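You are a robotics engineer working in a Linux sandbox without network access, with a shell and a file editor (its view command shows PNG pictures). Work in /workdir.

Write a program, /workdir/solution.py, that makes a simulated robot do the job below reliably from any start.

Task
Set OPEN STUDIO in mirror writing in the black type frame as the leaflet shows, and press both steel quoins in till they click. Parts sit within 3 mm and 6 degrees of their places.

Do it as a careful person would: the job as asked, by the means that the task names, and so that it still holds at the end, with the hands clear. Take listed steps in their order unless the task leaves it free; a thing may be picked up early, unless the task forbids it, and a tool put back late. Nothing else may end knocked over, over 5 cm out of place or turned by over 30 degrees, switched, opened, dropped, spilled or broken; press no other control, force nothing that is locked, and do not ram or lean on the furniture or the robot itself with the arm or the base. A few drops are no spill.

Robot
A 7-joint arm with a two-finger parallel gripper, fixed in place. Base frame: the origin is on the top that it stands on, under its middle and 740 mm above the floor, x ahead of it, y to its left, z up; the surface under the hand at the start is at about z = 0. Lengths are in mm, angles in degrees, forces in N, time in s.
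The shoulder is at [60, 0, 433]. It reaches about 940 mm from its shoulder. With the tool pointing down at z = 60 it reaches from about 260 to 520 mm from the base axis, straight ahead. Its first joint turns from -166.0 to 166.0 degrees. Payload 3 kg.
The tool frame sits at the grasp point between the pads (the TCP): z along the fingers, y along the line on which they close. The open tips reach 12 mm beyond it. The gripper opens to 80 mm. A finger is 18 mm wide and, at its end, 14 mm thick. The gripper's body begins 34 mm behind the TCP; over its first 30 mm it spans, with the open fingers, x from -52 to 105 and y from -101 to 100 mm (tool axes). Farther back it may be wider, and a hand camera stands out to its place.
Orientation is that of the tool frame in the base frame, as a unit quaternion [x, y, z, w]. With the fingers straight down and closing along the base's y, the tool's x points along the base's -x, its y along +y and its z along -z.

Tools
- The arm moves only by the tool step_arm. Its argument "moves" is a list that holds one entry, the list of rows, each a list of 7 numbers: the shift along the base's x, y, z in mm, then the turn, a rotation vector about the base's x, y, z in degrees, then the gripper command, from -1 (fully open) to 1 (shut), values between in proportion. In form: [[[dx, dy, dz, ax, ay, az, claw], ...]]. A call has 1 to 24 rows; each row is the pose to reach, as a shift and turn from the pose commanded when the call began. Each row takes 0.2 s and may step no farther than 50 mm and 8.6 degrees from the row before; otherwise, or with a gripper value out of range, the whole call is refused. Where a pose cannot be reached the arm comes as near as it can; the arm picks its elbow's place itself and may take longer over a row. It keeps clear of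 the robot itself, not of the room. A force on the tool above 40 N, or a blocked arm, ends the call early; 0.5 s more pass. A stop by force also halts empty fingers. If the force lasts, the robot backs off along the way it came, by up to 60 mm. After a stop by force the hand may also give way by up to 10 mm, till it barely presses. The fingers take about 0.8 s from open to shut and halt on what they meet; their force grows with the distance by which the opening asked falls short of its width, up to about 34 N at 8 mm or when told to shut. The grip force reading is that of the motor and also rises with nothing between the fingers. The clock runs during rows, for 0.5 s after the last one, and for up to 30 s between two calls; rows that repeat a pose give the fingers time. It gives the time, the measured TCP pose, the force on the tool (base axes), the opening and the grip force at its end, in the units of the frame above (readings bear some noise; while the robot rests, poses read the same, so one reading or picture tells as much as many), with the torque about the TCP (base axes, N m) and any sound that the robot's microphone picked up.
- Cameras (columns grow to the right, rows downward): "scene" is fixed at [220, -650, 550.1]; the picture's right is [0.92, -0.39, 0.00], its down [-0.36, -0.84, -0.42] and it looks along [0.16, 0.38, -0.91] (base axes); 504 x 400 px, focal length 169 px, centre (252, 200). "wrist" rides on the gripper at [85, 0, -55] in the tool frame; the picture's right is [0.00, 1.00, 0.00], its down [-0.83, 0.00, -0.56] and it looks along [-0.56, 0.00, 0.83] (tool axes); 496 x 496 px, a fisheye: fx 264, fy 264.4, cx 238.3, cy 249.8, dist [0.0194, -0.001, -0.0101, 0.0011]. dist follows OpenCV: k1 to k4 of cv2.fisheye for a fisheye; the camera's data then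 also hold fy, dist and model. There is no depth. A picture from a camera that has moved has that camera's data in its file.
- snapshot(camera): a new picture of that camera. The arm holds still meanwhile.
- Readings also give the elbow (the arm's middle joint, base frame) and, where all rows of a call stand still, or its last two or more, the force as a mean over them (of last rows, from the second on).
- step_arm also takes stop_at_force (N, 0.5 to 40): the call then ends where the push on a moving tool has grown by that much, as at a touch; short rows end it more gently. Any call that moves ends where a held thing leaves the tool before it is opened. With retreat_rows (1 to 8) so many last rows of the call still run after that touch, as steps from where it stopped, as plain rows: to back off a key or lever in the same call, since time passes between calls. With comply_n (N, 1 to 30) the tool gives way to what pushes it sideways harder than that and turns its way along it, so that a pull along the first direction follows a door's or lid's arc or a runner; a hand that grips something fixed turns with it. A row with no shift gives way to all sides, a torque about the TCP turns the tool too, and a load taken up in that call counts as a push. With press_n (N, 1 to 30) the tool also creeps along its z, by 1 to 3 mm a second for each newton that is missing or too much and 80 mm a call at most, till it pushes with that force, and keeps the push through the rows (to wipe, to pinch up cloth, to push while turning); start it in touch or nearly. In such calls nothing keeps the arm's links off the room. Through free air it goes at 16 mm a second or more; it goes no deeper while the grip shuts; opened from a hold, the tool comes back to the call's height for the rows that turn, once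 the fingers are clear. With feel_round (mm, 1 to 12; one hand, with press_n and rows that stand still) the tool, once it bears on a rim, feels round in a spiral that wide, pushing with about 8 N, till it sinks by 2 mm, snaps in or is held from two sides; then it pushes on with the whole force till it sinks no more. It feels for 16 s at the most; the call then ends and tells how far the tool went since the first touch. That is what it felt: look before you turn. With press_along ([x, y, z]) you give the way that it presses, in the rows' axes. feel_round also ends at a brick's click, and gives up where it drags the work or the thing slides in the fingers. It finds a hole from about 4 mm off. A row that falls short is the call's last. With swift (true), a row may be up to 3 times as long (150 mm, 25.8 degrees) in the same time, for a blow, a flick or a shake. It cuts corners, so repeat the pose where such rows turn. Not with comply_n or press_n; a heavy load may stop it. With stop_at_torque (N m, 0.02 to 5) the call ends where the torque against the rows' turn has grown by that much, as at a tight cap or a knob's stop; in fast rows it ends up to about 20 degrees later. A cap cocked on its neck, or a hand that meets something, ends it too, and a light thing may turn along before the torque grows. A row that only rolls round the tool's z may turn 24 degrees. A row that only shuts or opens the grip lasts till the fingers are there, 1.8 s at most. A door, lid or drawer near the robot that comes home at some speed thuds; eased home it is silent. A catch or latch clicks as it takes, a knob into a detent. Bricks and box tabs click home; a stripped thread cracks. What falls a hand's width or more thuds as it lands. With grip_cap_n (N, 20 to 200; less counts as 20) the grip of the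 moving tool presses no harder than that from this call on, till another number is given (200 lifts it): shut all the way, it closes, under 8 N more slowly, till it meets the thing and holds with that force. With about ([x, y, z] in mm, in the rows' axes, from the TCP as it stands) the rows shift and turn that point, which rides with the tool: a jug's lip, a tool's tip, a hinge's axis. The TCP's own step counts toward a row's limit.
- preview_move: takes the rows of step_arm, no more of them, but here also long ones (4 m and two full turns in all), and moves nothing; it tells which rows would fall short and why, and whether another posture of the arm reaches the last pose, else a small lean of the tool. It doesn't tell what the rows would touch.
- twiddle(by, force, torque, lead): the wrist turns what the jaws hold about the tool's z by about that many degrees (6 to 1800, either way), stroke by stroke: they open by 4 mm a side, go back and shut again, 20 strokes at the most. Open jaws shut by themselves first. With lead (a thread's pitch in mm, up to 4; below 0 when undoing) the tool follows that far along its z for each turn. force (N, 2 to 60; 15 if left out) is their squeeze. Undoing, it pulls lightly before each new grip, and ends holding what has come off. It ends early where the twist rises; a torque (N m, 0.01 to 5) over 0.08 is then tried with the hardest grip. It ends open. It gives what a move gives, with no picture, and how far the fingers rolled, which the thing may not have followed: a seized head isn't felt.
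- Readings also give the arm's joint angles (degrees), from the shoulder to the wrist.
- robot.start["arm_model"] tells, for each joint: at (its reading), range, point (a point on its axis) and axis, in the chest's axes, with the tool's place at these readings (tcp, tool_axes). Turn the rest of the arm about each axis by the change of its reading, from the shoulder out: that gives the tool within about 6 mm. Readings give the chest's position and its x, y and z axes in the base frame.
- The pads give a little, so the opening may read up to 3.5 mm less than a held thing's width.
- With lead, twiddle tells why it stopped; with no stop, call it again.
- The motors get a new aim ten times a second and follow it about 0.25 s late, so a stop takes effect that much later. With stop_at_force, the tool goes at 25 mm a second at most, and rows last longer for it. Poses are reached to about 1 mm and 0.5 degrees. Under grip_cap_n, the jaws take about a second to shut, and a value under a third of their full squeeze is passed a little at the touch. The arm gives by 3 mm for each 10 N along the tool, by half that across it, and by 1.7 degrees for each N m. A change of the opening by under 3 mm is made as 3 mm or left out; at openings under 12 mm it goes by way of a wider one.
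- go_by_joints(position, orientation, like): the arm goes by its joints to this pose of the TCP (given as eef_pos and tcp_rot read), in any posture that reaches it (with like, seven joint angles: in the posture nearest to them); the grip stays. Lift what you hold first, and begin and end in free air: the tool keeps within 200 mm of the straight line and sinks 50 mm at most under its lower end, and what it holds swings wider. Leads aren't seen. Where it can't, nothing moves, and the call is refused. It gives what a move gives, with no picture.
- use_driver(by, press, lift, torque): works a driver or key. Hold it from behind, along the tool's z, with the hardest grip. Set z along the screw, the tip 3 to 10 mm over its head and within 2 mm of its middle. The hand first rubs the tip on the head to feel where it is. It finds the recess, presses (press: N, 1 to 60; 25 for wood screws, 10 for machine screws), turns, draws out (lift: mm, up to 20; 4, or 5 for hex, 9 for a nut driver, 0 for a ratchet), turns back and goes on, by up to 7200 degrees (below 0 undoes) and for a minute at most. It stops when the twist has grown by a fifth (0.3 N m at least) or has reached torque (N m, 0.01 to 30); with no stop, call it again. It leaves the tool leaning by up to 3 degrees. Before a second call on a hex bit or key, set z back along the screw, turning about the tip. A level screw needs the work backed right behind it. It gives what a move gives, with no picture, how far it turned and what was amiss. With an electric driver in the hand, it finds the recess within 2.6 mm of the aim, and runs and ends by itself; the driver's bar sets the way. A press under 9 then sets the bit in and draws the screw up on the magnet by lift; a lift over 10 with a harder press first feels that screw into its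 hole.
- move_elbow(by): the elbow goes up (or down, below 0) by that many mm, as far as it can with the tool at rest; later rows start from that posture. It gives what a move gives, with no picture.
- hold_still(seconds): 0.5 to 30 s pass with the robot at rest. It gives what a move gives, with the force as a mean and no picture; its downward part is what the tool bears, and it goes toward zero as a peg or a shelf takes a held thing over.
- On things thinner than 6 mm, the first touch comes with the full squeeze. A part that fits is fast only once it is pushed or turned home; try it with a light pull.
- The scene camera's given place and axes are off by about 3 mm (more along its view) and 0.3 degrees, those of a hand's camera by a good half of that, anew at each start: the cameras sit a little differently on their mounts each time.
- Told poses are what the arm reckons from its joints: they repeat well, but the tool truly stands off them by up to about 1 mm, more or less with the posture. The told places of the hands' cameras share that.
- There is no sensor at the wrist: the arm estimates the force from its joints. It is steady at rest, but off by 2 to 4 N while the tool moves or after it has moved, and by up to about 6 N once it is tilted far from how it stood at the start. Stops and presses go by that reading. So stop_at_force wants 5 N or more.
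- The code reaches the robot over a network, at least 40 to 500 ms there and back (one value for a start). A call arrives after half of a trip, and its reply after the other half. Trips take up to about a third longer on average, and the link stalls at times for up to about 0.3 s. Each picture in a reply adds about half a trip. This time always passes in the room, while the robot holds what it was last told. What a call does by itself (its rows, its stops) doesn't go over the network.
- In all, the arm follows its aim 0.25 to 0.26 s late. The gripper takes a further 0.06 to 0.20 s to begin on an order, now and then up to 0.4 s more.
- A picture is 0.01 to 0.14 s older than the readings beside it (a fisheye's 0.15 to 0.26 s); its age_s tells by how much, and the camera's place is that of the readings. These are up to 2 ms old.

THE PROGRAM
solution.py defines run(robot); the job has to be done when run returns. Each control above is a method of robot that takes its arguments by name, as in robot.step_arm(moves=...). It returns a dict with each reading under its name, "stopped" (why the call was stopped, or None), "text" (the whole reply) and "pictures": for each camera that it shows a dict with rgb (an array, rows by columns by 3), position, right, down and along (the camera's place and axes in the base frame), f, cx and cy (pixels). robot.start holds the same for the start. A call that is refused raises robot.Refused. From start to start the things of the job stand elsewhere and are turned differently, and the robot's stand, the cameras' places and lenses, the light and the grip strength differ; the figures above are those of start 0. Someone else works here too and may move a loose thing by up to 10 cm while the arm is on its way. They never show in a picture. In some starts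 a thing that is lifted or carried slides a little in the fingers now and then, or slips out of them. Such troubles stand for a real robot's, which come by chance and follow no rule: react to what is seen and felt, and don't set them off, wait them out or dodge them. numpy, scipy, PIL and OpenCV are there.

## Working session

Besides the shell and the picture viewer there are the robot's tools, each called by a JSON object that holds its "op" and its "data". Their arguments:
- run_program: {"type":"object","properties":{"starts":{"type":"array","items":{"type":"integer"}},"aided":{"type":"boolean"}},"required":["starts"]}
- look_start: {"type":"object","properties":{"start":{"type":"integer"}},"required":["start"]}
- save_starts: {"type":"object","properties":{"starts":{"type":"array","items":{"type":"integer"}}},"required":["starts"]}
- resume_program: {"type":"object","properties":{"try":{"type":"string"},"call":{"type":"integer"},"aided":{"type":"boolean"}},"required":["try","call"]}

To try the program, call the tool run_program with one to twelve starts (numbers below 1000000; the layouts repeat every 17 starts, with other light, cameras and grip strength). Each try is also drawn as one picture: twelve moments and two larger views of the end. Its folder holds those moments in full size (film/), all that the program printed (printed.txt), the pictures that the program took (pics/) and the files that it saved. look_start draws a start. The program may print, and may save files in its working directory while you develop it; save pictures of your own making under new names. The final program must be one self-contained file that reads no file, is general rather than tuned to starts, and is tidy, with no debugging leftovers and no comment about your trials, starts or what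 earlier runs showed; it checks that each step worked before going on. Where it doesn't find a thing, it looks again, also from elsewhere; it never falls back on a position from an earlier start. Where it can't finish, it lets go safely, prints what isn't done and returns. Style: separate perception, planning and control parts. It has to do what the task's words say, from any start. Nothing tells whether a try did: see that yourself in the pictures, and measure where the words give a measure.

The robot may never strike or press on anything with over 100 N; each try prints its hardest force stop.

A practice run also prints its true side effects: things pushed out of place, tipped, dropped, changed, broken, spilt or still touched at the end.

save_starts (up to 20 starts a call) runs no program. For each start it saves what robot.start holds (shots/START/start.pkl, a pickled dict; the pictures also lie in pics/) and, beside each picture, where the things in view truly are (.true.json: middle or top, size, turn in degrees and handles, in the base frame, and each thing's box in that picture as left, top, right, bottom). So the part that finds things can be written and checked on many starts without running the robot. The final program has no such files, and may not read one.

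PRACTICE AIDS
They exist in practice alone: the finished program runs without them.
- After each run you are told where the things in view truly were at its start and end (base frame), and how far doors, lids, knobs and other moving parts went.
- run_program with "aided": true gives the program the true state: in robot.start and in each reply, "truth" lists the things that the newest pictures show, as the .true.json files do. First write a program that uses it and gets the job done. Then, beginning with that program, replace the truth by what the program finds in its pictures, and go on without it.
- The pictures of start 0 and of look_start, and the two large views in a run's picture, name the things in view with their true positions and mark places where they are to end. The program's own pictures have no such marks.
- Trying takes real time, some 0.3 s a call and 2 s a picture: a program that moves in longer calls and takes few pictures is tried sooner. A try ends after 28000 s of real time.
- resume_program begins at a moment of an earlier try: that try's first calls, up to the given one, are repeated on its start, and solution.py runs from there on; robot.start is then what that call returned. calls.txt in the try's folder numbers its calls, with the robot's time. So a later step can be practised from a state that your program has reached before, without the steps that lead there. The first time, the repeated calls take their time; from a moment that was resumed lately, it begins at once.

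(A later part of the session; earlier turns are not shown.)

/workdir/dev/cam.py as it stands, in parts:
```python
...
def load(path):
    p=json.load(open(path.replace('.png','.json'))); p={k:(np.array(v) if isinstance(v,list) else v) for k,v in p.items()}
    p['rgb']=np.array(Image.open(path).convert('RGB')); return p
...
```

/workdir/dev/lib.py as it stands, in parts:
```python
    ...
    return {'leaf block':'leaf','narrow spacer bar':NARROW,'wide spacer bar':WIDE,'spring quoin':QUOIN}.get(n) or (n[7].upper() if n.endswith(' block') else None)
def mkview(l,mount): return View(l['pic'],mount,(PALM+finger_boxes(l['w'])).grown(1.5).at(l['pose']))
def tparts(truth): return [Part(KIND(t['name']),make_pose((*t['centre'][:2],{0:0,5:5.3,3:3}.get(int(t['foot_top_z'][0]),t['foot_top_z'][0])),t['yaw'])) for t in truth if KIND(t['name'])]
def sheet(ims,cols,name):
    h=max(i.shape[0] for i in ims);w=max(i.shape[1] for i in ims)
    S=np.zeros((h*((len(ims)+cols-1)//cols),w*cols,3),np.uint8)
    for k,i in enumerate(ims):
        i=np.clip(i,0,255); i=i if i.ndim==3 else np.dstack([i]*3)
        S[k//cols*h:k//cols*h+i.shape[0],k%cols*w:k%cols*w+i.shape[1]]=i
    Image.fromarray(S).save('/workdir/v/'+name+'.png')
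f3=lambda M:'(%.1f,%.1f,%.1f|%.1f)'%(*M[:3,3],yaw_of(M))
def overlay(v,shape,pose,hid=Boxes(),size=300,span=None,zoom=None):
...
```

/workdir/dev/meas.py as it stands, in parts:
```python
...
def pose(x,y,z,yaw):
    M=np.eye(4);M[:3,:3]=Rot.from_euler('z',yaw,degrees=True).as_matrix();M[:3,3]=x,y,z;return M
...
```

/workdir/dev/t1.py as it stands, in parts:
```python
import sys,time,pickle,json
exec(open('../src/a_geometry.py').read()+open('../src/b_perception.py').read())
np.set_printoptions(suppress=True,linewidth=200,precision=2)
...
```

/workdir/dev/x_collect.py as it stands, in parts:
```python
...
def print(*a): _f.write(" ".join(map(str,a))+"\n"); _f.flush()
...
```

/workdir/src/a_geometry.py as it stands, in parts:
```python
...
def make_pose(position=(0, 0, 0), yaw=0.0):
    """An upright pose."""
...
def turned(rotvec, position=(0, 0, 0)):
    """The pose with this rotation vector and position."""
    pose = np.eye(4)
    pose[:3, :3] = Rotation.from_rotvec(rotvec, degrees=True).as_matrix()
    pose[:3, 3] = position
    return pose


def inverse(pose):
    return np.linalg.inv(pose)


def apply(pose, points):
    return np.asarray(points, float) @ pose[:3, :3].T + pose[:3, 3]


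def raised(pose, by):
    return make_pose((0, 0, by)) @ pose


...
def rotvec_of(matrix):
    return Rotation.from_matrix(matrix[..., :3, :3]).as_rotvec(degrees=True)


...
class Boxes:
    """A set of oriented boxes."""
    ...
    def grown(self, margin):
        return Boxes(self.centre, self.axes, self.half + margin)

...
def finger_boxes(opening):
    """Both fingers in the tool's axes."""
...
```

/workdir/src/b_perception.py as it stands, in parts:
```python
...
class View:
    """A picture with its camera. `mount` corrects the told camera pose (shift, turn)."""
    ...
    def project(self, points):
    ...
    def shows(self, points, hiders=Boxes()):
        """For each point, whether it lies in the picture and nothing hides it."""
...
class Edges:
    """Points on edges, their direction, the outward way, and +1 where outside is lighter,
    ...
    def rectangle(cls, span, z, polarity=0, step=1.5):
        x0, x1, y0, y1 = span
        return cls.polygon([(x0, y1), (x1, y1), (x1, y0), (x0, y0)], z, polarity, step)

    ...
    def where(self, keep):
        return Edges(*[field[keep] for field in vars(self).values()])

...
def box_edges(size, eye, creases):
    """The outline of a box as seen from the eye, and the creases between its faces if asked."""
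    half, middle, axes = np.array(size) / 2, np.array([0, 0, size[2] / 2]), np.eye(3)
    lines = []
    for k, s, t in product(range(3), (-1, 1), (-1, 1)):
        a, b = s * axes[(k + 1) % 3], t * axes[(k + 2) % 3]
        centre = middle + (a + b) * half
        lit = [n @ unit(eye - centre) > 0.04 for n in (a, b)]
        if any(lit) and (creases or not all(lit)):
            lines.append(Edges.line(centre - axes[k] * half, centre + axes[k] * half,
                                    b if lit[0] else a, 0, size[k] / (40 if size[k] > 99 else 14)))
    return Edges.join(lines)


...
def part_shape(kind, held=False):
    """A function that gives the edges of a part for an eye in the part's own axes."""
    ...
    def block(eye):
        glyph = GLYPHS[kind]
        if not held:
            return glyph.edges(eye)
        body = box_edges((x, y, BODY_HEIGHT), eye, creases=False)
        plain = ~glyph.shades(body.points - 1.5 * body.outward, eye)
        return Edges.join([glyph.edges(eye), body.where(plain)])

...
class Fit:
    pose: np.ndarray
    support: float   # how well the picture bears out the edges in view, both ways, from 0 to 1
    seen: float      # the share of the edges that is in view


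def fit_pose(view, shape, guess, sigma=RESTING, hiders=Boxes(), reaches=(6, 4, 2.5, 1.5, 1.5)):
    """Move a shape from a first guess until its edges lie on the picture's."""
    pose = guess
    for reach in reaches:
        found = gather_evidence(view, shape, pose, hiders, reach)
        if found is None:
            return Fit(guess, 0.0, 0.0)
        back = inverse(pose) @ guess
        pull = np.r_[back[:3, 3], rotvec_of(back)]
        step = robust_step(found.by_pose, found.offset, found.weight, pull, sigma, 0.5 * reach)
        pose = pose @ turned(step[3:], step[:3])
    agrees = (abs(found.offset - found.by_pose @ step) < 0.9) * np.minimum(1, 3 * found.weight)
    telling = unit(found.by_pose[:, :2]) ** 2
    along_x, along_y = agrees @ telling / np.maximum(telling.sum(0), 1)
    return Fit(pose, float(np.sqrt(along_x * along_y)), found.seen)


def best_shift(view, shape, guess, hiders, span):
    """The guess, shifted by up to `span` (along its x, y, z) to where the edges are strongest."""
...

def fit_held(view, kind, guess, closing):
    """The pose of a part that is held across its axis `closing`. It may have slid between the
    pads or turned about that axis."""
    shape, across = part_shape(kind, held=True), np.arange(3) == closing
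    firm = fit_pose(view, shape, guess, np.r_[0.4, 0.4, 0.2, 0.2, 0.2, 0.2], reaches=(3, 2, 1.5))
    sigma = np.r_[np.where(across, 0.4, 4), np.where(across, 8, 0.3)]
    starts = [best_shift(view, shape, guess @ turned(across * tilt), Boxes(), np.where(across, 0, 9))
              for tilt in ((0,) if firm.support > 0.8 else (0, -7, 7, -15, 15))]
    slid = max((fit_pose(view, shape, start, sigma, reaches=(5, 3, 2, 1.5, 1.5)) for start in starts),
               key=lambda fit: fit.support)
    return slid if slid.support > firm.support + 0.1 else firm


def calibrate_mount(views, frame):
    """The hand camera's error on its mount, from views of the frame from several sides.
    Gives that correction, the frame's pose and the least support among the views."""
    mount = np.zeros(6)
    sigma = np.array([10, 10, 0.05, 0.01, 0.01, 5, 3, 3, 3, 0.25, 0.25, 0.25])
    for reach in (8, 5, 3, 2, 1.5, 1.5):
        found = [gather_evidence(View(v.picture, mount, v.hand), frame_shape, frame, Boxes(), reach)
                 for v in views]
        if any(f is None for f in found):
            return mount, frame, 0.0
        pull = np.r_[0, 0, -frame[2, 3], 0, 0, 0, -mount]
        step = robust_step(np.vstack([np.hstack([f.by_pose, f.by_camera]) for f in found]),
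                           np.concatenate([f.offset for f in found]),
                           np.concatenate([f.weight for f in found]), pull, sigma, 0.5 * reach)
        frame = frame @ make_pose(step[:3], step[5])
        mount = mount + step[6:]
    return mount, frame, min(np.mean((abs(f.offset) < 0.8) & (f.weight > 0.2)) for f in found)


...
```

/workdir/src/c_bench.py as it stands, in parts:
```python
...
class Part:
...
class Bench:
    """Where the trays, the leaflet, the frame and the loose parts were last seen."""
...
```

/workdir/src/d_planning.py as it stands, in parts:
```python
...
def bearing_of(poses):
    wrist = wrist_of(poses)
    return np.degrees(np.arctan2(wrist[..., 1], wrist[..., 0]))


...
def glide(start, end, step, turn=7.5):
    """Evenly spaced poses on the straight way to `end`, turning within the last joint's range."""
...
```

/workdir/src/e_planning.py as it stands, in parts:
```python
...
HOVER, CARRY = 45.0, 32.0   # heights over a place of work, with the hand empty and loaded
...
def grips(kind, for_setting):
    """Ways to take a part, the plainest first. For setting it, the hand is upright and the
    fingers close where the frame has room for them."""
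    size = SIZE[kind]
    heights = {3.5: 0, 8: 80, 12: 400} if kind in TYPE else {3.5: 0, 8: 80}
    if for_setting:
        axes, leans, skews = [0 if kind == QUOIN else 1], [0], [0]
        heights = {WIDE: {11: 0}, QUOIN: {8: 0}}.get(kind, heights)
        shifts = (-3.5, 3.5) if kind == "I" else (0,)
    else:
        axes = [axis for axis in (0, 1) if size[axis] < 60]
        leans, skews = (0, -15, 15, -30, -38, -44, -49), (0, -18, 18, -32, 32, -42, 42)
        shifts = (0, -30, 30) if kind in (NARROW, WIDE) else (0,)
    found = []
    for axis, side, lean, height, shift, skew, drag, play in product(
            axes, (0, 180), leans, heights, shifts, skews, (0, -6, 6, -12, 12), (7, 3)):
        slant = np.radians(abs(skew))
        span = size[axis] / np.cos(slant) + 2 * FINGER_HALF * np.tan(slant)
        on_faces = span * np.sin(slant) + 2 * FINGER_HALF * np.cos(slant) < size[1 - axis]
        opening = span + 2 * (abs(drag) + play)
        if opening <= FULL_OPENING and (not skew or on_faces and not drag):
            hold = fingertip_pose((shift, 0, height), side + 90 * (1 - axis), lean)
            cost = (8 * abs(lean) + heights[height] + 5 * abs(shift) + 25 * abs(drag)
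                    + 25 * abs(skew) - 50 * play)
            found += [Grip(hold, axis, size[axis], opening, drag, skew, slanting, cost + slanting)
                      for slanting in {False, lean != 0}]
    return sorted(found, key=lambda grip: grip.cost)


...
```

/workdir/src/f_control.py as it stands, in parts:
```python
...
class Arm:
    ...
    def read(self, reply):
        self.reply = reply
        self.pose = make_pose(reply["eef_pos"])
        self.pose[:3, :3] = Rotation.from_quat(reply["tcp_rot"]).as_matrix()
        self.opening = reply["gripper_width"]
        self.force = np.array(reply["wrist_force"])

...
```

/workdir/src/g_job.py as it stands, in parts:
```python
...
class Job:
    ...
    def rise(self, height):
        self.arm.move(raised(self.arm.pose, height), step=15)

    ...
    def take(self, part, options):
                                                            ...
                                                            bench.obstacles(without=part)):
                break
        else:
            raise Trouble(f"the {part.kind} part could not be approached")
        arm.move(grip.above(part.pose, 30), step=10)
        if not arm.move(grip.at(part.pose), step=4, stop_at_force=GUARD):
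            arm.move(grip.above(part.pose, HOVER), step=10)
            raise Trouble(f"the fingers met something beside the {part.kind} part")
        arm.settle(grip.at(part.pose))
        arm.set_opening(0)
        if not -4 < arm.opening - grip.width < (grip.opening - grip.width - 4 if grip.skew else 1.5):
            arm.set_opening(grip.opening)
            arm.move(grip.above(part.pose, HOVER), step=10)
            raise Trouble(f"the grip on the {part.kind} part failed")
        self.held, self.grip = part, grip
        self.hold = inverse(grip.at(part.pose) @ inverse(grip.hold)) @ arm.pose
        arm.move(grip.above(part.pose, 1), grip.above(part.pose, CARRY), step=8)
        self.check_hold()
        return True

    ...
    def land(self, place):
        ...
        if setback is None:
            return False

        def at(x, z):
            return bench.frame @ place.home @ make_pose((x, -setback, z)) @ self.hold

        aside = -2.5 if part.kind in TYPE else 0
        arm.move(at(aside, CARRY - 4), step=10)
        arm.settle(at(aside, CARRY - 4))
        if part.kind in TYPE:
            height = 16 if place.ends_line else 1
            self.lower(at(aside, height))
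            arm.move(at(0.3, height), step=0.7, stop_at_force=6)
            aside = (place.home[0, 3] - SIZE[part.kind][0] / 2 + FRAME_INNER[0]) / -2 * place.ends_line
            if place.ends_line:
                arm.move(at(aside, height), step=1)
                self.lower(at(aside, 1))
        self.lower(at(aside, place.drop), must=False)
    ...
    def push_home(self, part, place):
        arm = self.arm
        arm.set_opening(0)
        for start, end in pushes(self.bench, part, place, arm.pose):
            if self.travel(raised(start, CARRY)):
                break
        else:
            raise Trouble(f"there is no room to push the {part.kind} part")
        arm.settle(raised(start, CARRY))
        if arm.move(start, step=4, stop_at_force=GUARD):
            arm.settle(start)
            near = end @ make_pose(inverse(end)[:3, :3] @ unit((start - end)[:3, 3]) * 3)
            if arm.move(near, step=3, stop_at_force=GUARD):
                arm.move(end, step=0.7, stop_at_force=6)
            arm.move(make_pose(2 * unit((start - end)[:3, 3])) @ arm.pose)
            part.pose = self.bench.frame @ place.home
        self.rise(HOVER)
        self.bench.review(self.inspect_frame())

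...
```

```bash
cd /workdir && cat runs/010_start0/dev.txt
```

```text
 (0, 0, 0) n2 moved [-0.1  0.1  0.3]
 (0, 0, 0) n2 moved [0. 0. 0.]
 (0, 0, 0) n2 moved [-0.1  0.   0. ]
 (0.3, 0, 0) n2 moved [0.1 0.  0. ]
 (0.3, 0, 0) n2 moved [ 0.9 -0.2 -0.1]
 (0.3, 0, 0) n2 moved [0. 0. 0.]
 (0.3, 0, 0) n2 moved [0. 0. 0.]
 (0.3, 0, 0) n2 moved [0.2 1.  0.1]
 (0.3, 0, 0) n2 moved [ 1.2 -0.5  0. ]
 (0.3, 0, 0) n2 moved [-0.1  0.   0. ]
 (0.3, 0, 0) n2 moved [0. 0. 0.]
 (0.3, 0, 0) n2 moved [0. 0. 0.]
 (0.3, 0, 0) n2 moved [ 0.8 -0.6 -0.1]
 (0, 0, 0) n2 moved [0. 0. 0.]
 (0, 0, 0) n2 moved [-0.1  0.   0. ]
 (0, 0, 0) n2 moved [0.1 0.  0. ]
 (0, 0.3, 0) n2 moved [0. 0. 0.]
 (0, 0.3, 0) n2 moved [0.4 1.1 0.1]
 (0, 0.3, 0) n2 moved [0. 0. 0.]
 (0, 0.3, 0) n2 moved [0. 0. 0.]
 (0, 0.3, 0) n2 moved [-0.8  0.3 -0.2]
 (0, 0.3, 0) n2 moved [0.5 0.9 0.2]
 (0, 0.3, 0) n2 moved [-0.1  0.   0. ]
 (0, 0.3, 0) n2 moved [0.1 0.  0. ]
 (0, 0.3, 0) n2 moved [ 0.3  1.1 -0.1]
 (0, 0.3, 0) n2 moved [0. 0. 0.]
 (0, 0, 0.3) n2 moved [-0.1  0.   1. ]
 (0, 0, 0.3) n2 moved [ 0.  -0.1  0. ]
 (0, 0, 0.3) n2 moved [0.  0.  0.1]
 (0, 0, 0.3) n2 moved [-0.3  0.   0.9]
 (0, 0, 0.3) n2 moved [ 0.1  0.  -0.1]
 (0, 0, 0.3) n2 moved [0. 0. 0.]
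 (0, 0, 0.3) n2 moved [-0.1  0.   0. ]
 (0, 0, 0.3) n2 moved [0.3 0.1 1.1]
 (0, 0, 0.3) n2 moved [0. 0. 0.]
 (0, 0, 0.3) n2 moved [0. 0. 0.]
 (0, 1.0, 0) n2 moved [-0.4  1.2  0.9]
 (0, -1.0, 0) n2 moved [ 0.3 -1.2 -0.2]
 (0, 1.0, 0) n2 moved [-0.5  1.3  0. ]
 (0, -1.0, 0) n2 moved [ 0.8 -1.5 -0.2]
 (0, 1.0, 0) n2 moved [-0.7  1.5  0.3]
 (0, -1.0, 0) n2 moved [ 0.4 -1.3 -0.2]
 (0, 1.0, 0) n6 moved [-0.6  1.4  0.1]
 (0, -1.0, 0) n6 moved [ 0.5 -1.3 -0.4]
 (0, 1.0, 0) n6 moved [-0.4  1.2  0.2]
 (0, -1.0, 0) n6 moved [ 0.5 -1.1  0.1]
 (0, 1.0, 0) n6 moved [-0.4  1.2 -0.1]
 (0, -1.0, 0) n6 moved [ 0.5 -1.5 -0.1]
 (10.0, 0, 0) n2 moved [ 9.8  0.6 -0.2]
 (-10.0, 0, 0) n2 moved [-10.3   0.1   0. ]
 (10.0, 0, 0) n2 moved [10.6 -0.1  0.1]
 (-10.0, 0, 0) n2 moved [-10.7  -0.4  -0.1]
 (10.0, 0, 0) n2 moved [10.1  0.7  0. ]
 (-10.0, 0, 0) n2 moved [-9.7 -1.   0.1]
 (10.0, 0, 0) n6 moved [10.2  0.5  0. ]
 (-10.0, 0, 0) n6 moved [-10.3   0.2  -0.4]
 (10.0, 0, 0) n6 moved [ 9.7 -0.5  0.1]
 (-10.0, 0, 0) n6 moved [-9.3  0.5 -0.1]
 (10.0, 0, 0) n6 moved [ 9.4 -0.1  0. ]
 (-10.0, 0, 0) n6 moved [-9.7 -0.6  0.5]
 (0, 0, 10.0) n3 moved [-0.4  0.3  9.6]
 (0, 0, -10.0) n3 moved [  0.1   0.  -10.1]
 (0, 0, 10.0) n3 moved [ 0.   0.1 10.4]
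 (0, 0, -10.0) n3 moved [ 0.1 -0.2 -9.9]
 (0, 0, 10.0) n3 moved [-0.4  0.3  9.6]
 (0, 0, -10.0) n3 moved [ 0.3 -0.1 -9.4]
guard (0, 0, 10.0) n3 moved [-0.1  0.2 10.2]
guard (0, 0, -10.0) n3 moved [  0.3  -0.5 -10.3]
guard (0, 0, 10.0) n3 moved [-0.6  0.3  9.7]
guard (0, 0, -10.0) n3 moved [ 0.3 -0.1 -9.8]
guard (0, 0, 10.0) n3 moved [-0.3  0.3 10.2]
guard (0, 0, -10.0) n3 moved [  0.5  -0.2 -10.4]
```

```bash
cd /workdir && cat dev/p1.py; cat shots/11/pics/*wrist.true.json | head -c 900; ls shots/11/pics
```

```text
exec(open('/workdir/dev/lib.py').read())
def layout(s):
    T=[]
    for c in('scene','wrist'):
        for t in json.load(open(f'/workdir/shots/{s}/pics/000_{c}.true.json'))['things']:
            if not any(u['name']==t['name'] and u['centre']==t['centre'] for u in T): T.append(t)
    P=tparts(T); g=lambda k:[p for p in P if p.kind==k][0]
    q=g(QUOIN); P.append(Part(QUOIN,q.pose@make_pose((90,0,0))))
    n=g('N').pose; t1=make_pose((*n[:2,3],0),yaw_of(n)+5)@make_pose((-5,-80,0)); t2=raised(g(NARROW).pose,-5.3)@make_pose((26,22,0))
    F=[t for t in T if t['name']=='type frame'][0]
    mid=between([t1,t2]); mid=make_pose(mid[:3,3],round(yaw_of(mid)/45)*45)
    B=Bench([t1,t2],mid@make_pose((-30,148,0)),make_pose((*F['centre'][:2],0),F['yaw'])); B.parts=P
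    return B
if __name__=='__main__':
  for s in range(17):
    B=layout(s); cur=tool_pose((*B.frame[:2,3],90)); out=[]; t0=time.time(); done=[]
    for place in lay_out():
        part=min((p for p in B.parts if p.kind==place.kind and p not in done),key=lambda p:distance(p.pose,B.trays[0]))
        g=next(setting_grips(B,part,part.pose,place,cur),None); note=''
        if g is None:
            f=next(fetching_grips(B,part),None)
            if f is None: note='NOFETCH'
            else:
                r=next(resting_poses(B,part,f.hold,f.width,place,f.at(part.pose)),None)
                note='fetch(l%.0f,d%d,s%d,a%d)'%(np.degrees(np.arccos(-f.hold[2,2])),f.drag,f.skew,f.closing)
                if r is None: note+='NOREST'
                else: part.pose=r; g=next(setting_grips(B,part,part.pose,place,cur),None)
        if g:
            if g.drag: note+='d%d'%g.drag
            if g.hold[2,3]>21 and place.kind not in (WIDE,QUOIN): note+='h%d'%(g.hold[2,3]-12)
            sb=[x for x in (find_landing(B,place,h,B.obstacles(part)) for h in holds_at_place(part.kind,g.hold)) if x is not None][0]
            if sb>19 and place.kind!=NARROW: note+='sb%d'%sb
            part.pose=B.frame@place.home@make_pose((0,-sb,0))
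            if place.kind!=QUOIN and not pushes(B,part,place,cur): note+='NOPUSH'
        part.pose=B.frame@place.home; done.append(part)
        if note: out.append(place.kind[:6]+':'+note)
    print(s,round(time.time()-t0,1),*out)
{"time_s": 0.0, "things": [{"name": "type frame", "centre": [274.0, 198.0, 9.0], "size": [186.0, 164.0, 17.0], "yaw": 60.0, "tilt": 0, "foot_top_z": [0.0, 17.0], "box": [353, -36, 526, 153]}, {"name": "leaf block", "centre": [138.0, 308.0, 17.0], "size": [22.0, 42.0, 23.0], "yaw": -45.0, "tilt": 0, "foot_top_z": [5.0, 28.0]}, {"name": "letter o block", "centre": [81.0, 364.0, 17.0], "size": [32.0, 42.0, 23.0], "yaw": -46.0, "tilt": 0, "foot_top_z": [5.0, 28.0]}, {"name": "letter p block", "centre": [25.0, 308.0, 17.0], "size": [26.0, 42.0, 23.0], "yaw": -49.0, "tilt": 0, "foot_top_z": [5.0, 28.0]}, {"name": "letter e block", "centre": [194.0, 364.0, 17.0], "size": [21.0, 42.0, 23.0], "yaw": -41.0, "tilt": 0, "foot_top_z": [5.0, 28.0]}, {"name": "letter n block", "centre": [138.0, 421.0, 17.0], "size": [34.0, 42.0, 23.0], "yaw": -50.0, "tilt": 0, "foot_top_z": [5.0, 28.0]}, {"name": "leaf000_scene.json
000_scene.png
000_scene.true.json
000_wrist.json
000_wrist.png
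000_wrist.true.json
```

```bash
cd /workdir && cp -r src src_bak1 && python3 - <<'EOF'
import re
p='src/e_planning.py'; s=open(p).read()
s=s.replace("axes, leans, skews = [0 if kind == QUOIN else 1], [0], [0]","axes, leans, skews = [0 if kind == QUOIN else 1], (0, -15, 15, -30, 30), [0]")
open(p,'w').write(s)
p='dev/p1.py'; s=open(p).read()
s=s.replace("            if g.drag: note+='d%d'%g.drag\n","            if g.drag: note+='d%d'%g.drag\n            if g.hold[2,2]>-.99: note+='L%.0f'%np.degrees(np.arccos(-g.hold[2,2]))\n")
open(p,'w').write(s)
EOF
OMP_NUM_THREADS=1 timeout 550 python3 dev/p1.py
```

```text
0 1.4 E:d12 N:L15h9 O:L15h9 quoin:fetch(l30,d0,s0,a1)L15
1 2.9 E:d-6 T:fetch(l0,d0,s0,a0)L15 I:fetch(l38,d0,s0,a1)L30 quoin:L30
2 2.3 E:d-12 N:d-12 U:L15 D:d-12 I:fetch(l38,d0,s0,a0)L30h10 quoin:L15
3 1.4 P:d-12 E:fetch(l0,d0,s0,a0) N:L15h9 S:d-12 D:d6
4 0.9 E:d6 N:L15h9 I:L30 quoin:fetch(l30,d6,s0,a1)L15
5 1.9 leaf:sb31 O:sb31 P:sb25 E:d6sb25 N:sb25 I:fetch(l15,d-6,s0,a0) quoin:fetch(l30,d6,s0,a1)L15
6 2.1 P:d12L30h14 E:d12L15h9 N:L15h9 T:d-6 I:fetch(l44,d-6,s0,a1)L30h10 quoin:d6L15
7 4.9 E:d-6 N:L15h9 T:fetch(l0,d0,s0,a0)L15 I:fetch(l49,d0,s0,a0)L15 quoin:L30
8 2.1 P:fetch(l15,d0,s0,a0) E:d6 N:d6L15h9 S:fetch(l15,d0,s0,a0)L15 T:fetch(l0,d0,s0,a0) D:d6L15h9
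9 0.8 P:L15h9 E:d-6 N:L15h9 T:d6L15h9 I:L15
10 1.9 E:d-6 N:L15h9 T:fetch(l0,d0,s0,a0)L15 I:d6L30h14 quoin:d6L15
11 16.2 leaf:L15 P:L15h9 E:d6 N:d-6L30h14 leaf:fetch(l0,d0,s0,a0)NOREST S:fetch(l38,d0,s18,a0)L15
12 4.5 P:d12L15h9 E:d-12 N:d-12L15h9 D:fetch(l0,d0,s0,a0) I:fetch(l15,d0,s0,a0)L15
13 7.4 O:fetch(l0,d0,s0,a0) E:d-6 N:L15h9 T:fetch(l0,d0,s0,a0)L15 I:fetch(l49,d0,s32,a0)L15 quoin:L30
14 6.5 P:d6 E:d-6 N:L15h9 T:L15h9 I:fetch(l44,d0,s-18,a0)L30 O:fetch(l15,d0,s0,a0)L15 quoin:fetch(l30,d6,s0,a1)L15
15 1.9 P:fetch(l0,d0,s0,a0)L15 E:d6 N:L15h9 S:fetch(l15,d0,s0,a0)
16 1.5 E:d-6 N:L15h9 narrow:fetch(l0,d0,s0,a1)L15 I:d-6L15h9 quoin:L15
```

```bash
cd /workdir && cat > dev/h2.py <<'EOF'
exec(open('/workdir/dev/lib.py').read())
ims=[]
for s in (11,):
  st=pickle.load(open(f'shots/{s}/start.pkl','rb'))
  for c in ('scene','wrist'):
    v=View(st['pictures'][c]); im=cv2.resize(st['pictures'][c]['rgb'],None,fx=1.6,fy=1.6,interpolation=cv2.INTER_CUBIC)
    for z in (70,100):
        e=Edges.rectangle((-195,148,-131,214),z,0,8); px=v.project(e.points[v.shows(e.points)])
        for p in px: cv2.circle(im,tuple(int(a) for a in (p+.5)*1.6),1,(255,0,0),-1)
    ims.append(im)
sheet(ims,2,'l11')
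EOF
python3 dev/h2.py
```

```text
(no output)
```

View /workdir/v/l11.png

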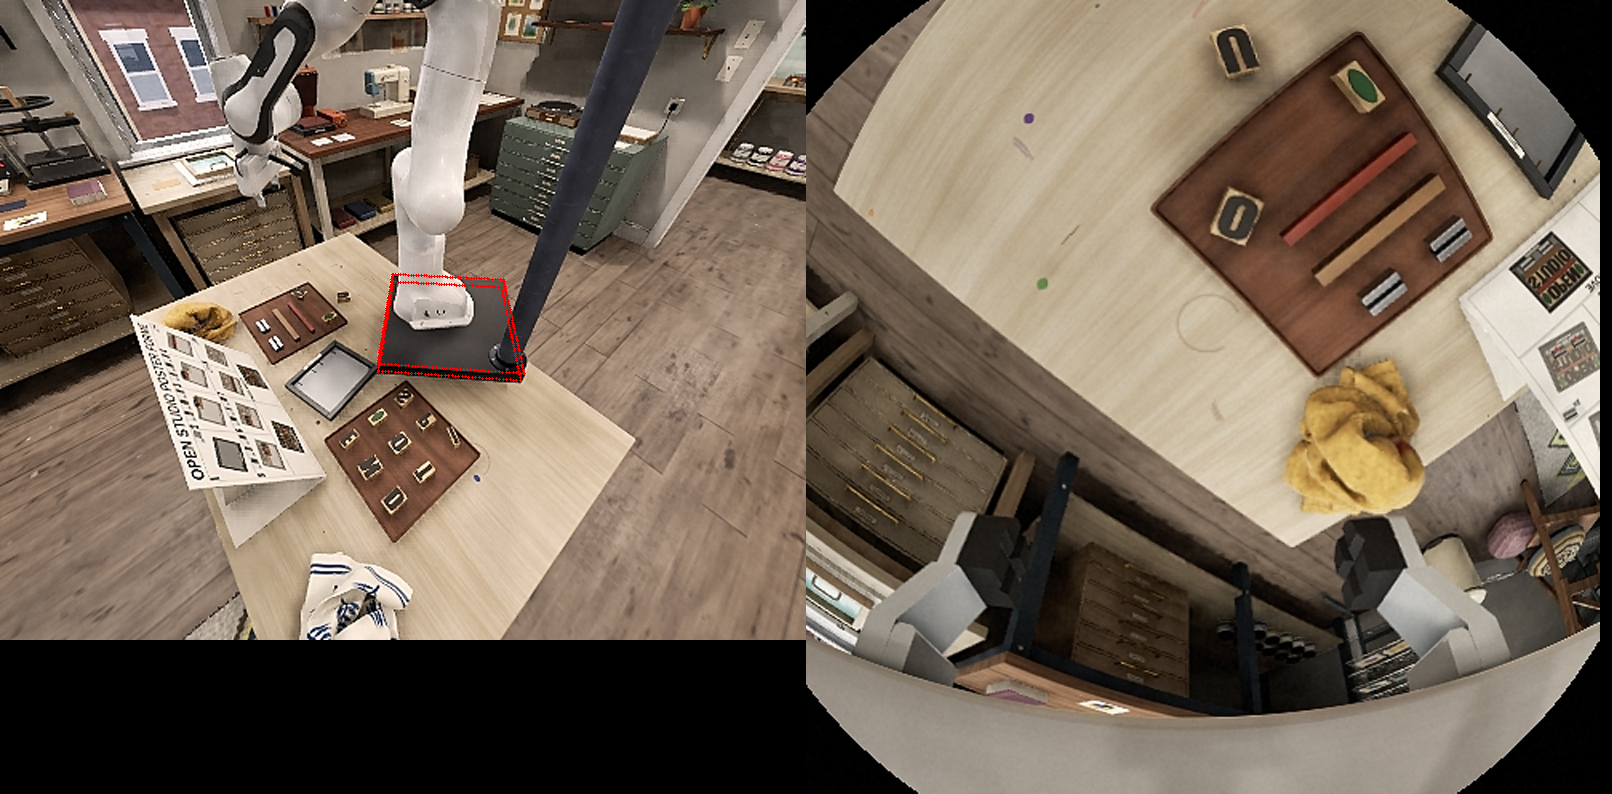

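View /workdir/runs/009_start0/film.png

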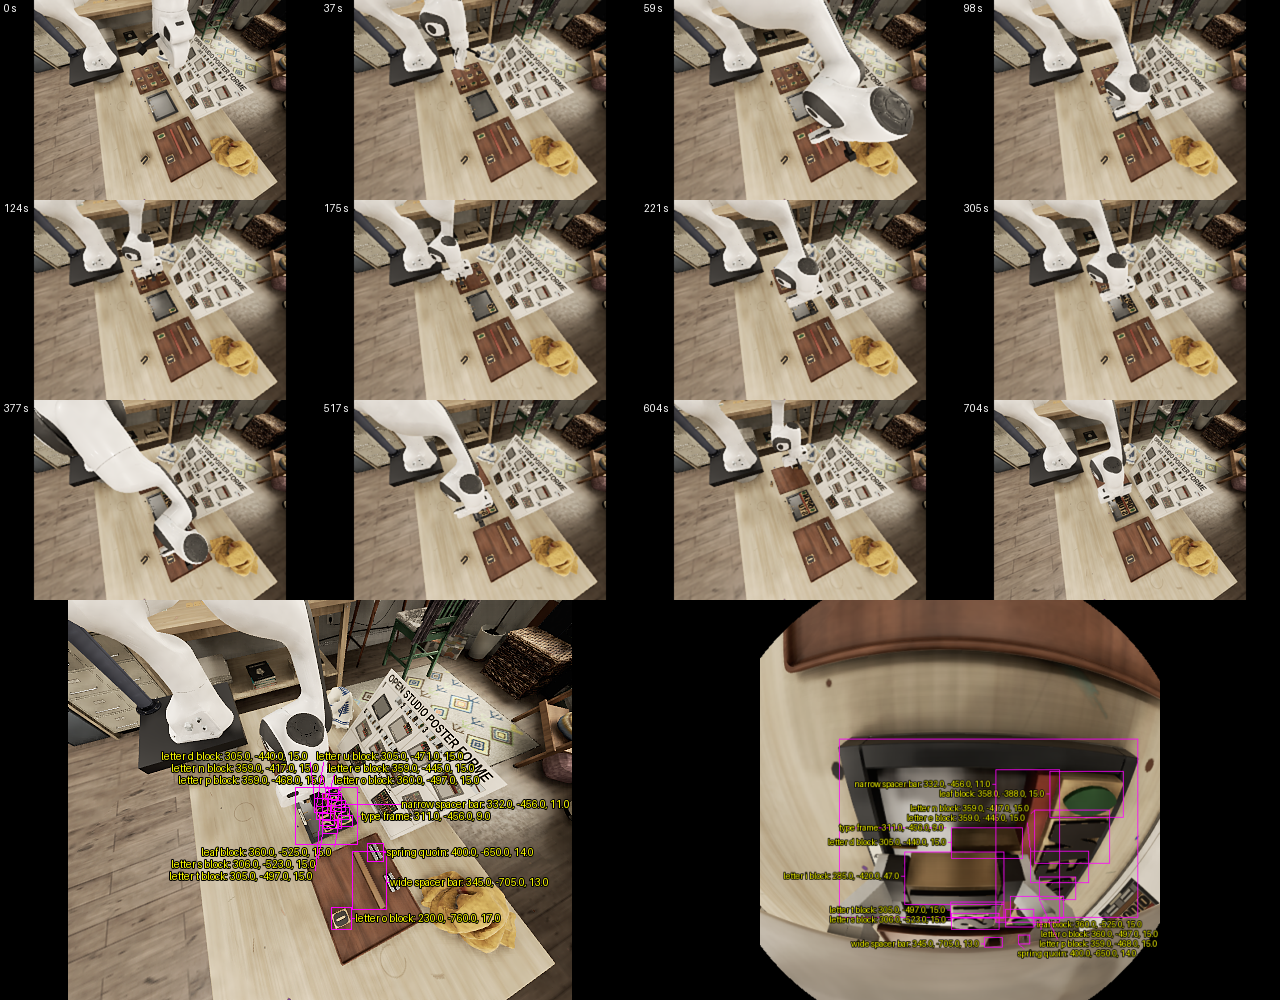

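```bash
cd /workdir && cat > src/f_control.py <<'EOF'


# ======================================================================================
# Control: the arm
# ======================================================================================

class Trouble(Exception):
    """A step did not work."""


class Arm:
    """Moves the tool along poses and keeps the latest readings. The rows of a call count from
    the commanded pose, `aim`; the joints stick a little, so the measured one scatters about it."""
    ROWS = 20

    def __init__(self, robot):
        self.robot = robot
        self.mount = np.zeros(6)
        self.read(robot.start)
        self.aim, self.claw = self.pose, -1.0

    def read(self, reply):
        self.reply = reply
        self.pose = make_pose(reply["eef_pos"])
        self.pose[:3, :3] = Rotation.from_quat(reply["tcp_rot"]).as_matrix()
        self.opening = reply["gripper_width"]

    def rows(self, poses):
        turns = rotvec_of(poses[:, :3, :3] @ self.aim[:3, :3].T)
        claws = np.full((len(poses), 1), self.claw)
        return [np.hstack([poses[:, :3, 3] - self.aim[:3, 3], turns, claws]).tolist()]

    def follow(self, poses, **guard):
        """Go through poses that lie a row apart. Gives whether the arm came through."""
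        for first in range(0, len(poses), self.ROWS):
            chunk = np.array(poses[first:first + self.ROWS])
            self.read(self.robot.step_arm(moves=self.rows(chunk), **guard))
            error = inverse(chunk[-1]) @ self.pose
            if (self.reply["stopped"] or np.linalg.norm(error[:3, 3]) > 5
                    or np.linalg.norm(rotvec_of(error)) > 1.5):
                self.aim = self.pose
                return False
            trust = 0.25 if np.linalg.norm(chunk[-1, :3, 3] - self.aim[:3, 3]) > 10 else 0.0
            self.aim = chunk[-1] @ turned(trust * rotvec_of(error), trust * error[:3, 3])
        return True

    def legs(self, corners, step, turn=7.5):
        return [glide(a, b, step, turn) for a, b in zip([self.aim, *corners], corners)]

    def move(self, *corners, step=40, **guard):
        """Go straight from corner to corner, with a short rest at each."""
        return self.follow([pose for leg in self.legs(corners, step) for pose in (*leg, leg[-1])],
                           **guard)

    def can_follow(self, corners):
        rows = self.rows(np.concatenate(self.legs(corners, 400, 100)))
        return not self.robot.preview_move(moves=rows).get("would fall short")

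    def raise_elbow(self):
        """Turning the tool swings the elbow aside; bring it back over the line of the arm."""
        bearing = make_pose(SHOULDER, bearing_of(self.pose))
        if abs(apply(inverse(bearing), self.reply["elbow"])[1]) > 25:
            self.read(self.robot.move_elbow(by=300))

    def set_opening(self, opening):
        self.claw = float(np.clip(1 - 2 * opening / FULL_OPENING, -1, 1))
        self.follow([self.aim] * 2)

    def look(self):
        """A picture from the hand camera, once the arm has come to rest."""
        picture = self.robot.snapshot(camera="wrist")["pictures"]["wrist"]
        hand = (PALM + finger_boxes(self.opening)).grown(1.5).at(self.pose)
        return View(picture, self.mount, hand)
EOF
python3 - <<'EOF'
p='src/g_job.py'; s=open(p).read()
s=s.replace("        arm.settle(grip.at(part.pose))\n","")
s=s.replace("""        self.hold = inverse(grip.at(part.pose) @ inverse(grip.hold)) @ arm.pose
""","""        error = (inverse(grip.at(part.pose)) @ arm.pose)[:3, 3]
        self.hold = grip.hold @ make_pose(error * (1, 0, 1))
""")
s=s.replace("        arm.settle(at(aside, CARRY - 4))\n","").replace("        arm.settle(raised(start, CARRY))\n","").replace("            arm.settle(start)\n","")
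s=s.replace("self.arm.move(raised(self.arm.pose, height), step=15)","self.arm.move(raised(self.arm.aim, height), step=15)")
s=s.replace("@ arm.pose)\n            part.pose = self.bench.frame","@ arm.aim)\n            part.pose = self.bench.frame")
open(p,'w').write(s)
p='src/b_perception.py'; s=open(p).read()
a=s.index("def fit_held"); b=s.index("def calibrate_mount")
s=s[:a]+'''def fit_held(view, kind, guess, closing):
    """The pose of a part that is held across its axis `closing`. It may have slid between the
    pads or turned about that axis."""
    shape, across = part_shape(kind, held=True), np.arange(3) == closing
    start = best_shift(view, shape, guess, Boxes(), np.where(across, 1, (2, 2, 0)))
    firm = fit_pose(view, shape, start, np.r_[0.6, 0.6, 0.2, 0.2, 0.2, 0.2], reaches=(3, 2, 1.5))
    sigma = np.r_[np.where(across, 0.4, 4), np.where(across, 8, 0.3)]
    starts = [best_shift(view, shape, guess @ turned(across * tilt), Boxes(), np.where(across, 0, 9))
              for tilt in ((0,) if firm.support > 0.8 else (0, -7, 7, -15, 15))]
    slid = max((fit_pose(view, shape, start, sigma, reaches=(5, 3, 2, 1.5, 1.5)) for start in starts),
               key=lambda fit: fit.support)
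    return slid if slid.support > firm.support + 0.12 else firm


'''+s[b:]
open(p,'w').write(s)
p='src/e_planning.py'; s=open(p).read()
s=s.replace("cost = (8 * abs(lean) +","cost = ((25 if for_setting else 8) * abs(lean) +")
open(p,'w').write(s)
EOF
cat > dev/h1.py <<'EOF'
exec(open('/workdir/dev/lib.py').read())
f6=lambda M:'(%.2f,%.2f,%.2f|%.1f,%.1f,%.1f)'%(*M[:3,3],*rotvec_of(M))
L=pickle.load(open(sys.argv[1]+'/log.pkl','rb'))
ims=[]
for l in L:
    if l['held'] and 'land' in l['tag']:
        kind,hold,closing=l['held']; v=mkview(l,l['mount']); g=l['pose']@inverse(hold)
        shape=part_shape(kind,held=True)
        f=fit_held(v,kind,g,closing)
        print(l['n'],kind,f6(inverse(g)@f.pose),'%.2f'%f.support)
        ims.append(overlay(v,shape,f.pose,size=330,zoom=2.4))
sheet(ims,4,'held')
EOF
OMP_NUM_THREADS=1 python3 dev/h1.py runs/009_start0
cat >> dev/hooks.py <<'EOF'
def restore(job,path,snap):
    l=pickle.load(open('/workdir/runs/'+path+'/log.pkl','rb'))[snap]; b=l['bench']
    job.arm.mount=l['mount']; job.bench=Bench(b['trays'],b['leaflet'],b['frame']); job.bench.parts=[Part(*p) for p in b['parts']]
    job.arm.claw=1.0 if l['held'] or l['w']<1 else 1-l['w']/40
    return l
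EOF
python3 - <<'EOF'
import pickle
l=pickle.load(open('/workdir/runs/009_start0/log.pkl','rb'))[46]
pickle.dump({k:l[k] for k in('mount','bench','held','w')},open('/workdir/dev/st.pkl','wb'))
EOF
```

```text
49 leaf (-0.61,1.10,-0.02|0.0,0.0,0.0) 0.96
84 O (0.04,0.68,0.10|0.0,0.0,-0.0) 0.79
122 P (-0.18,0.62,-0.01|0.0,0.0,0.0) 0.80
160 E (-0.10,0.36,0.13|-0.0,0.1,0.0) 0.77
197 N (-0.87,0.16,0.30|-0.1,0.2,-0.0) 0.95
236 leaf (0.20,0.54,0.24|-0.0,0.0,-0.0) 0.98
274 narrow spacer (0.25,0.41,0.09|-0.0,-0.1,-0.0) 0.72
316 S (-0.47,0.44,0.02|-0.1,0.1,-0.0) 0.95
356 T (-0.08,-0.16,0.07|0.0,-0.0,0.0) 0.95
399 U (1.09,0.20,0.83|0.1,1.5,0.0) 0.96
439 D (-0.51,0.35,0.10|0.1,0.0,0.1) 0.82
501 I (-2.08,-0.63,3.81|-0.0,-5.3,0.1) 0.68
```

```bash
cd /workdir && cat > dev/h3.py <<'EOF'
exec(open('/workdir/dev/lib.py').read())
f6=lambda M:'(%.2f,%.2f,%.2f|%.1f,%.1f,%.1f)'%(*M[:3,3],*rotvec_of(M))
l=pickle.load(open('runs/009_start0/log.pkl','rb'))[46]
kind,hold,closing=l['held']; v=mkview(l,l['mount']); g=l['pose']@inverse(hold)
print([t for t in l['truth'] if ' i ' in t['name']], f3(g))
shape=part_shape(kind,held=True); across=np.arange(3)==closing
start = best_shift(v, shape, g, Boxes(), np.where(across, 1, (2, 2, 0)))
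firm = fit_pose(v, shape, start, np.r_[0.6, 0.6, 0.2, 0.2, 0.2, 0.2], reaches=(3, 2, 1.5))
print(f6(inverse(g)@start),f6(inverse(g)@firm.pose),firm.support)
f=fit_held(v,kind,g,closing)
sheet([overlay(v,shape,p,size=520,zoom=3.6) for p in (firm.pose,f.pose)],2,'held')
EOF
OMP_NUM_THREADS=1 python3 dev/h3.py
```

```text
[{'name': 'letter i block', 'centre': [285.0, -420.0, 47.0], 'size': [14.0, 42.0, 23.0], 'yaw': 91.0, 'tilt': 0, 'foot_top_z': [35.0, 59.0]}] (286.3,-419.8,35.6|-89.4)
(2.00,-1.00,0.00|-0.0,0.0,0.0) (1.53,-1.14,0.01|-0.1,-0.0,0.1) 0.40058031821176415
```

View /workdir/v/held.png

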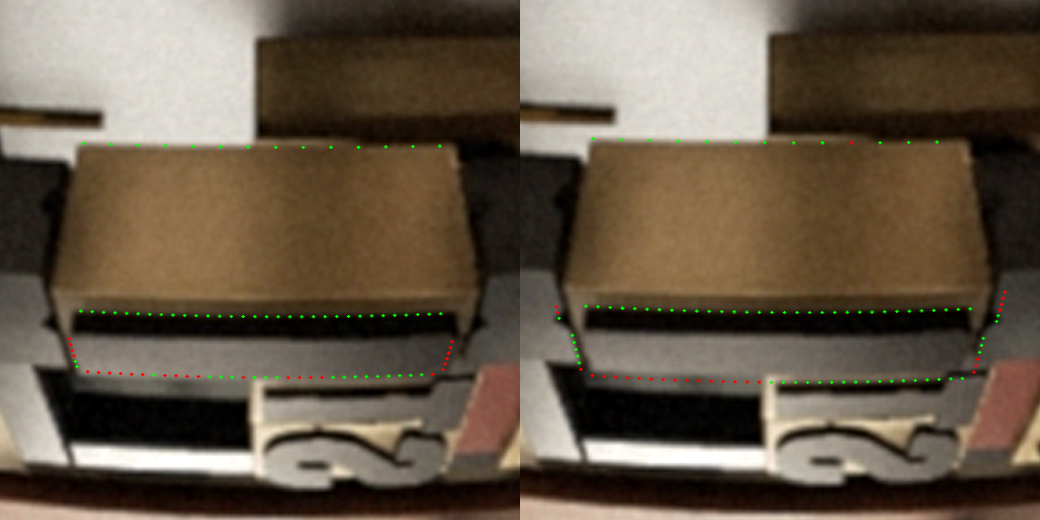

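```bash
cd /workdir && python3 - <<'EOF'
p='src/b_perception.py'; s=open(p).read()
s=s.replace("""    support: float   # how well the picture bears out the edges in view, both ways, from 0 to 1
    seen: float      # the share of the edges that is in view
""","""    support: float = 0.0   # how well the picture bears out the edges in view, both ways, 0 to 1
    agreeing: float = 0.0  # the share of the edges in view that it bears out
    seen: float = 0.0      # the share of the edges that is in view
""")
s=s.replace("return Fit(guess, 0.0, 0.0)","return Fit(guess)")
s=s.replace("return Fit(pose, float(np.sqrt(along_x * along_y)), found.seen)","return Fit(pose, float(np.sqrt(along_x * along_y)), agrees.mean(), found.seen)")
s=s.replace("firm.support > 0.8 else","firm.agreeing > 0.8 else").replace("""               key=lambda fit: fit.support)
    return slid if slid.support > firm.support + 0.12 else firm""","""               key=lambda fit: fit.agreeing)
    return slid if slid.agreeing > firm.agreeing + 0.12 else firm""")
s=s.replace("body = box_edges((x, y, BODY_HEIGHT), eye, creases=False)","body = box_edges((x, y, BODY_HEIGHT), eye, creases=True)")
s=s.replace("size[k] / (40 if size[k] > 99 else 14)","size[k] / (40 if size[k] > 99 else 20)")
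open(p,'w').write(s)
p='src/f_control.py'; s=open(p).read()
s=s.replace('''    def look(self):
        """A picture from the hand camera, once the arm has come to rest."""''','''    def look(self, spare=0.0):
        """A picture from the hand camera. The hand is masked, but for `spare` mm at the pads."""''')
s=s.replace("finger_boxes(self.opening)).grown(1.5)","finger_boxes(self.opening + 2 * spare)).grown(1.5)")
open(p,'w').write(s)
p='dev/lib.py'; s=open(p).read()
s=s.replace("finger_boxes(l['w'])","finger_boxes(l['w']+5*bool(l.get('held')))")
open(p,'w').write(s)
EOF
sed -i "s/'%.2f'%f.support/'%.2f'%f.agreeing/" dev/h1.py
OMP_NUM_THREADS=1 python3 dev/h1.py runs/009_start0
```

```text
49 leaf (-0.70,1.21,-0.07|0.1,-0.1,0.0) 0.97
84 O (0.02,0.68,0.09|0.0,0.0,0.0) 0.82
122 P (-0.23,0.63,-0.05|0.0,-0.0,-0.0) 0.84
160 E (-0.06,0.36,0.15|-0.0,0.1,-0.0) 0.83
197 N (-0.94,0.17,0.26|-0.1,0.2,-0.0) 0.85
236 leaf (0.12,0.54,0.17|-0.0,-0.1,-0.0) 0.97
274 narrow spacer (0.26,0.40,0.10|-0.0,-0.1,-0.0) 0.72
316 S (-0.54,0.43,-0.02|-0.1,0.0,-0.0) 0.96
356 T (-0.11,-0.15,0.07|-0.0,-0.0,0.0) 0.91
399 U (1.07,0.22,0.82|0.1,1.6,-0.0) 0.95
439 D (-0.49,0.36,0.12|0.1,0.0,0.0) 0.75
501 I (1.33,-0.66,0.15|-0.1,0.0,0.1) 0.90
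```

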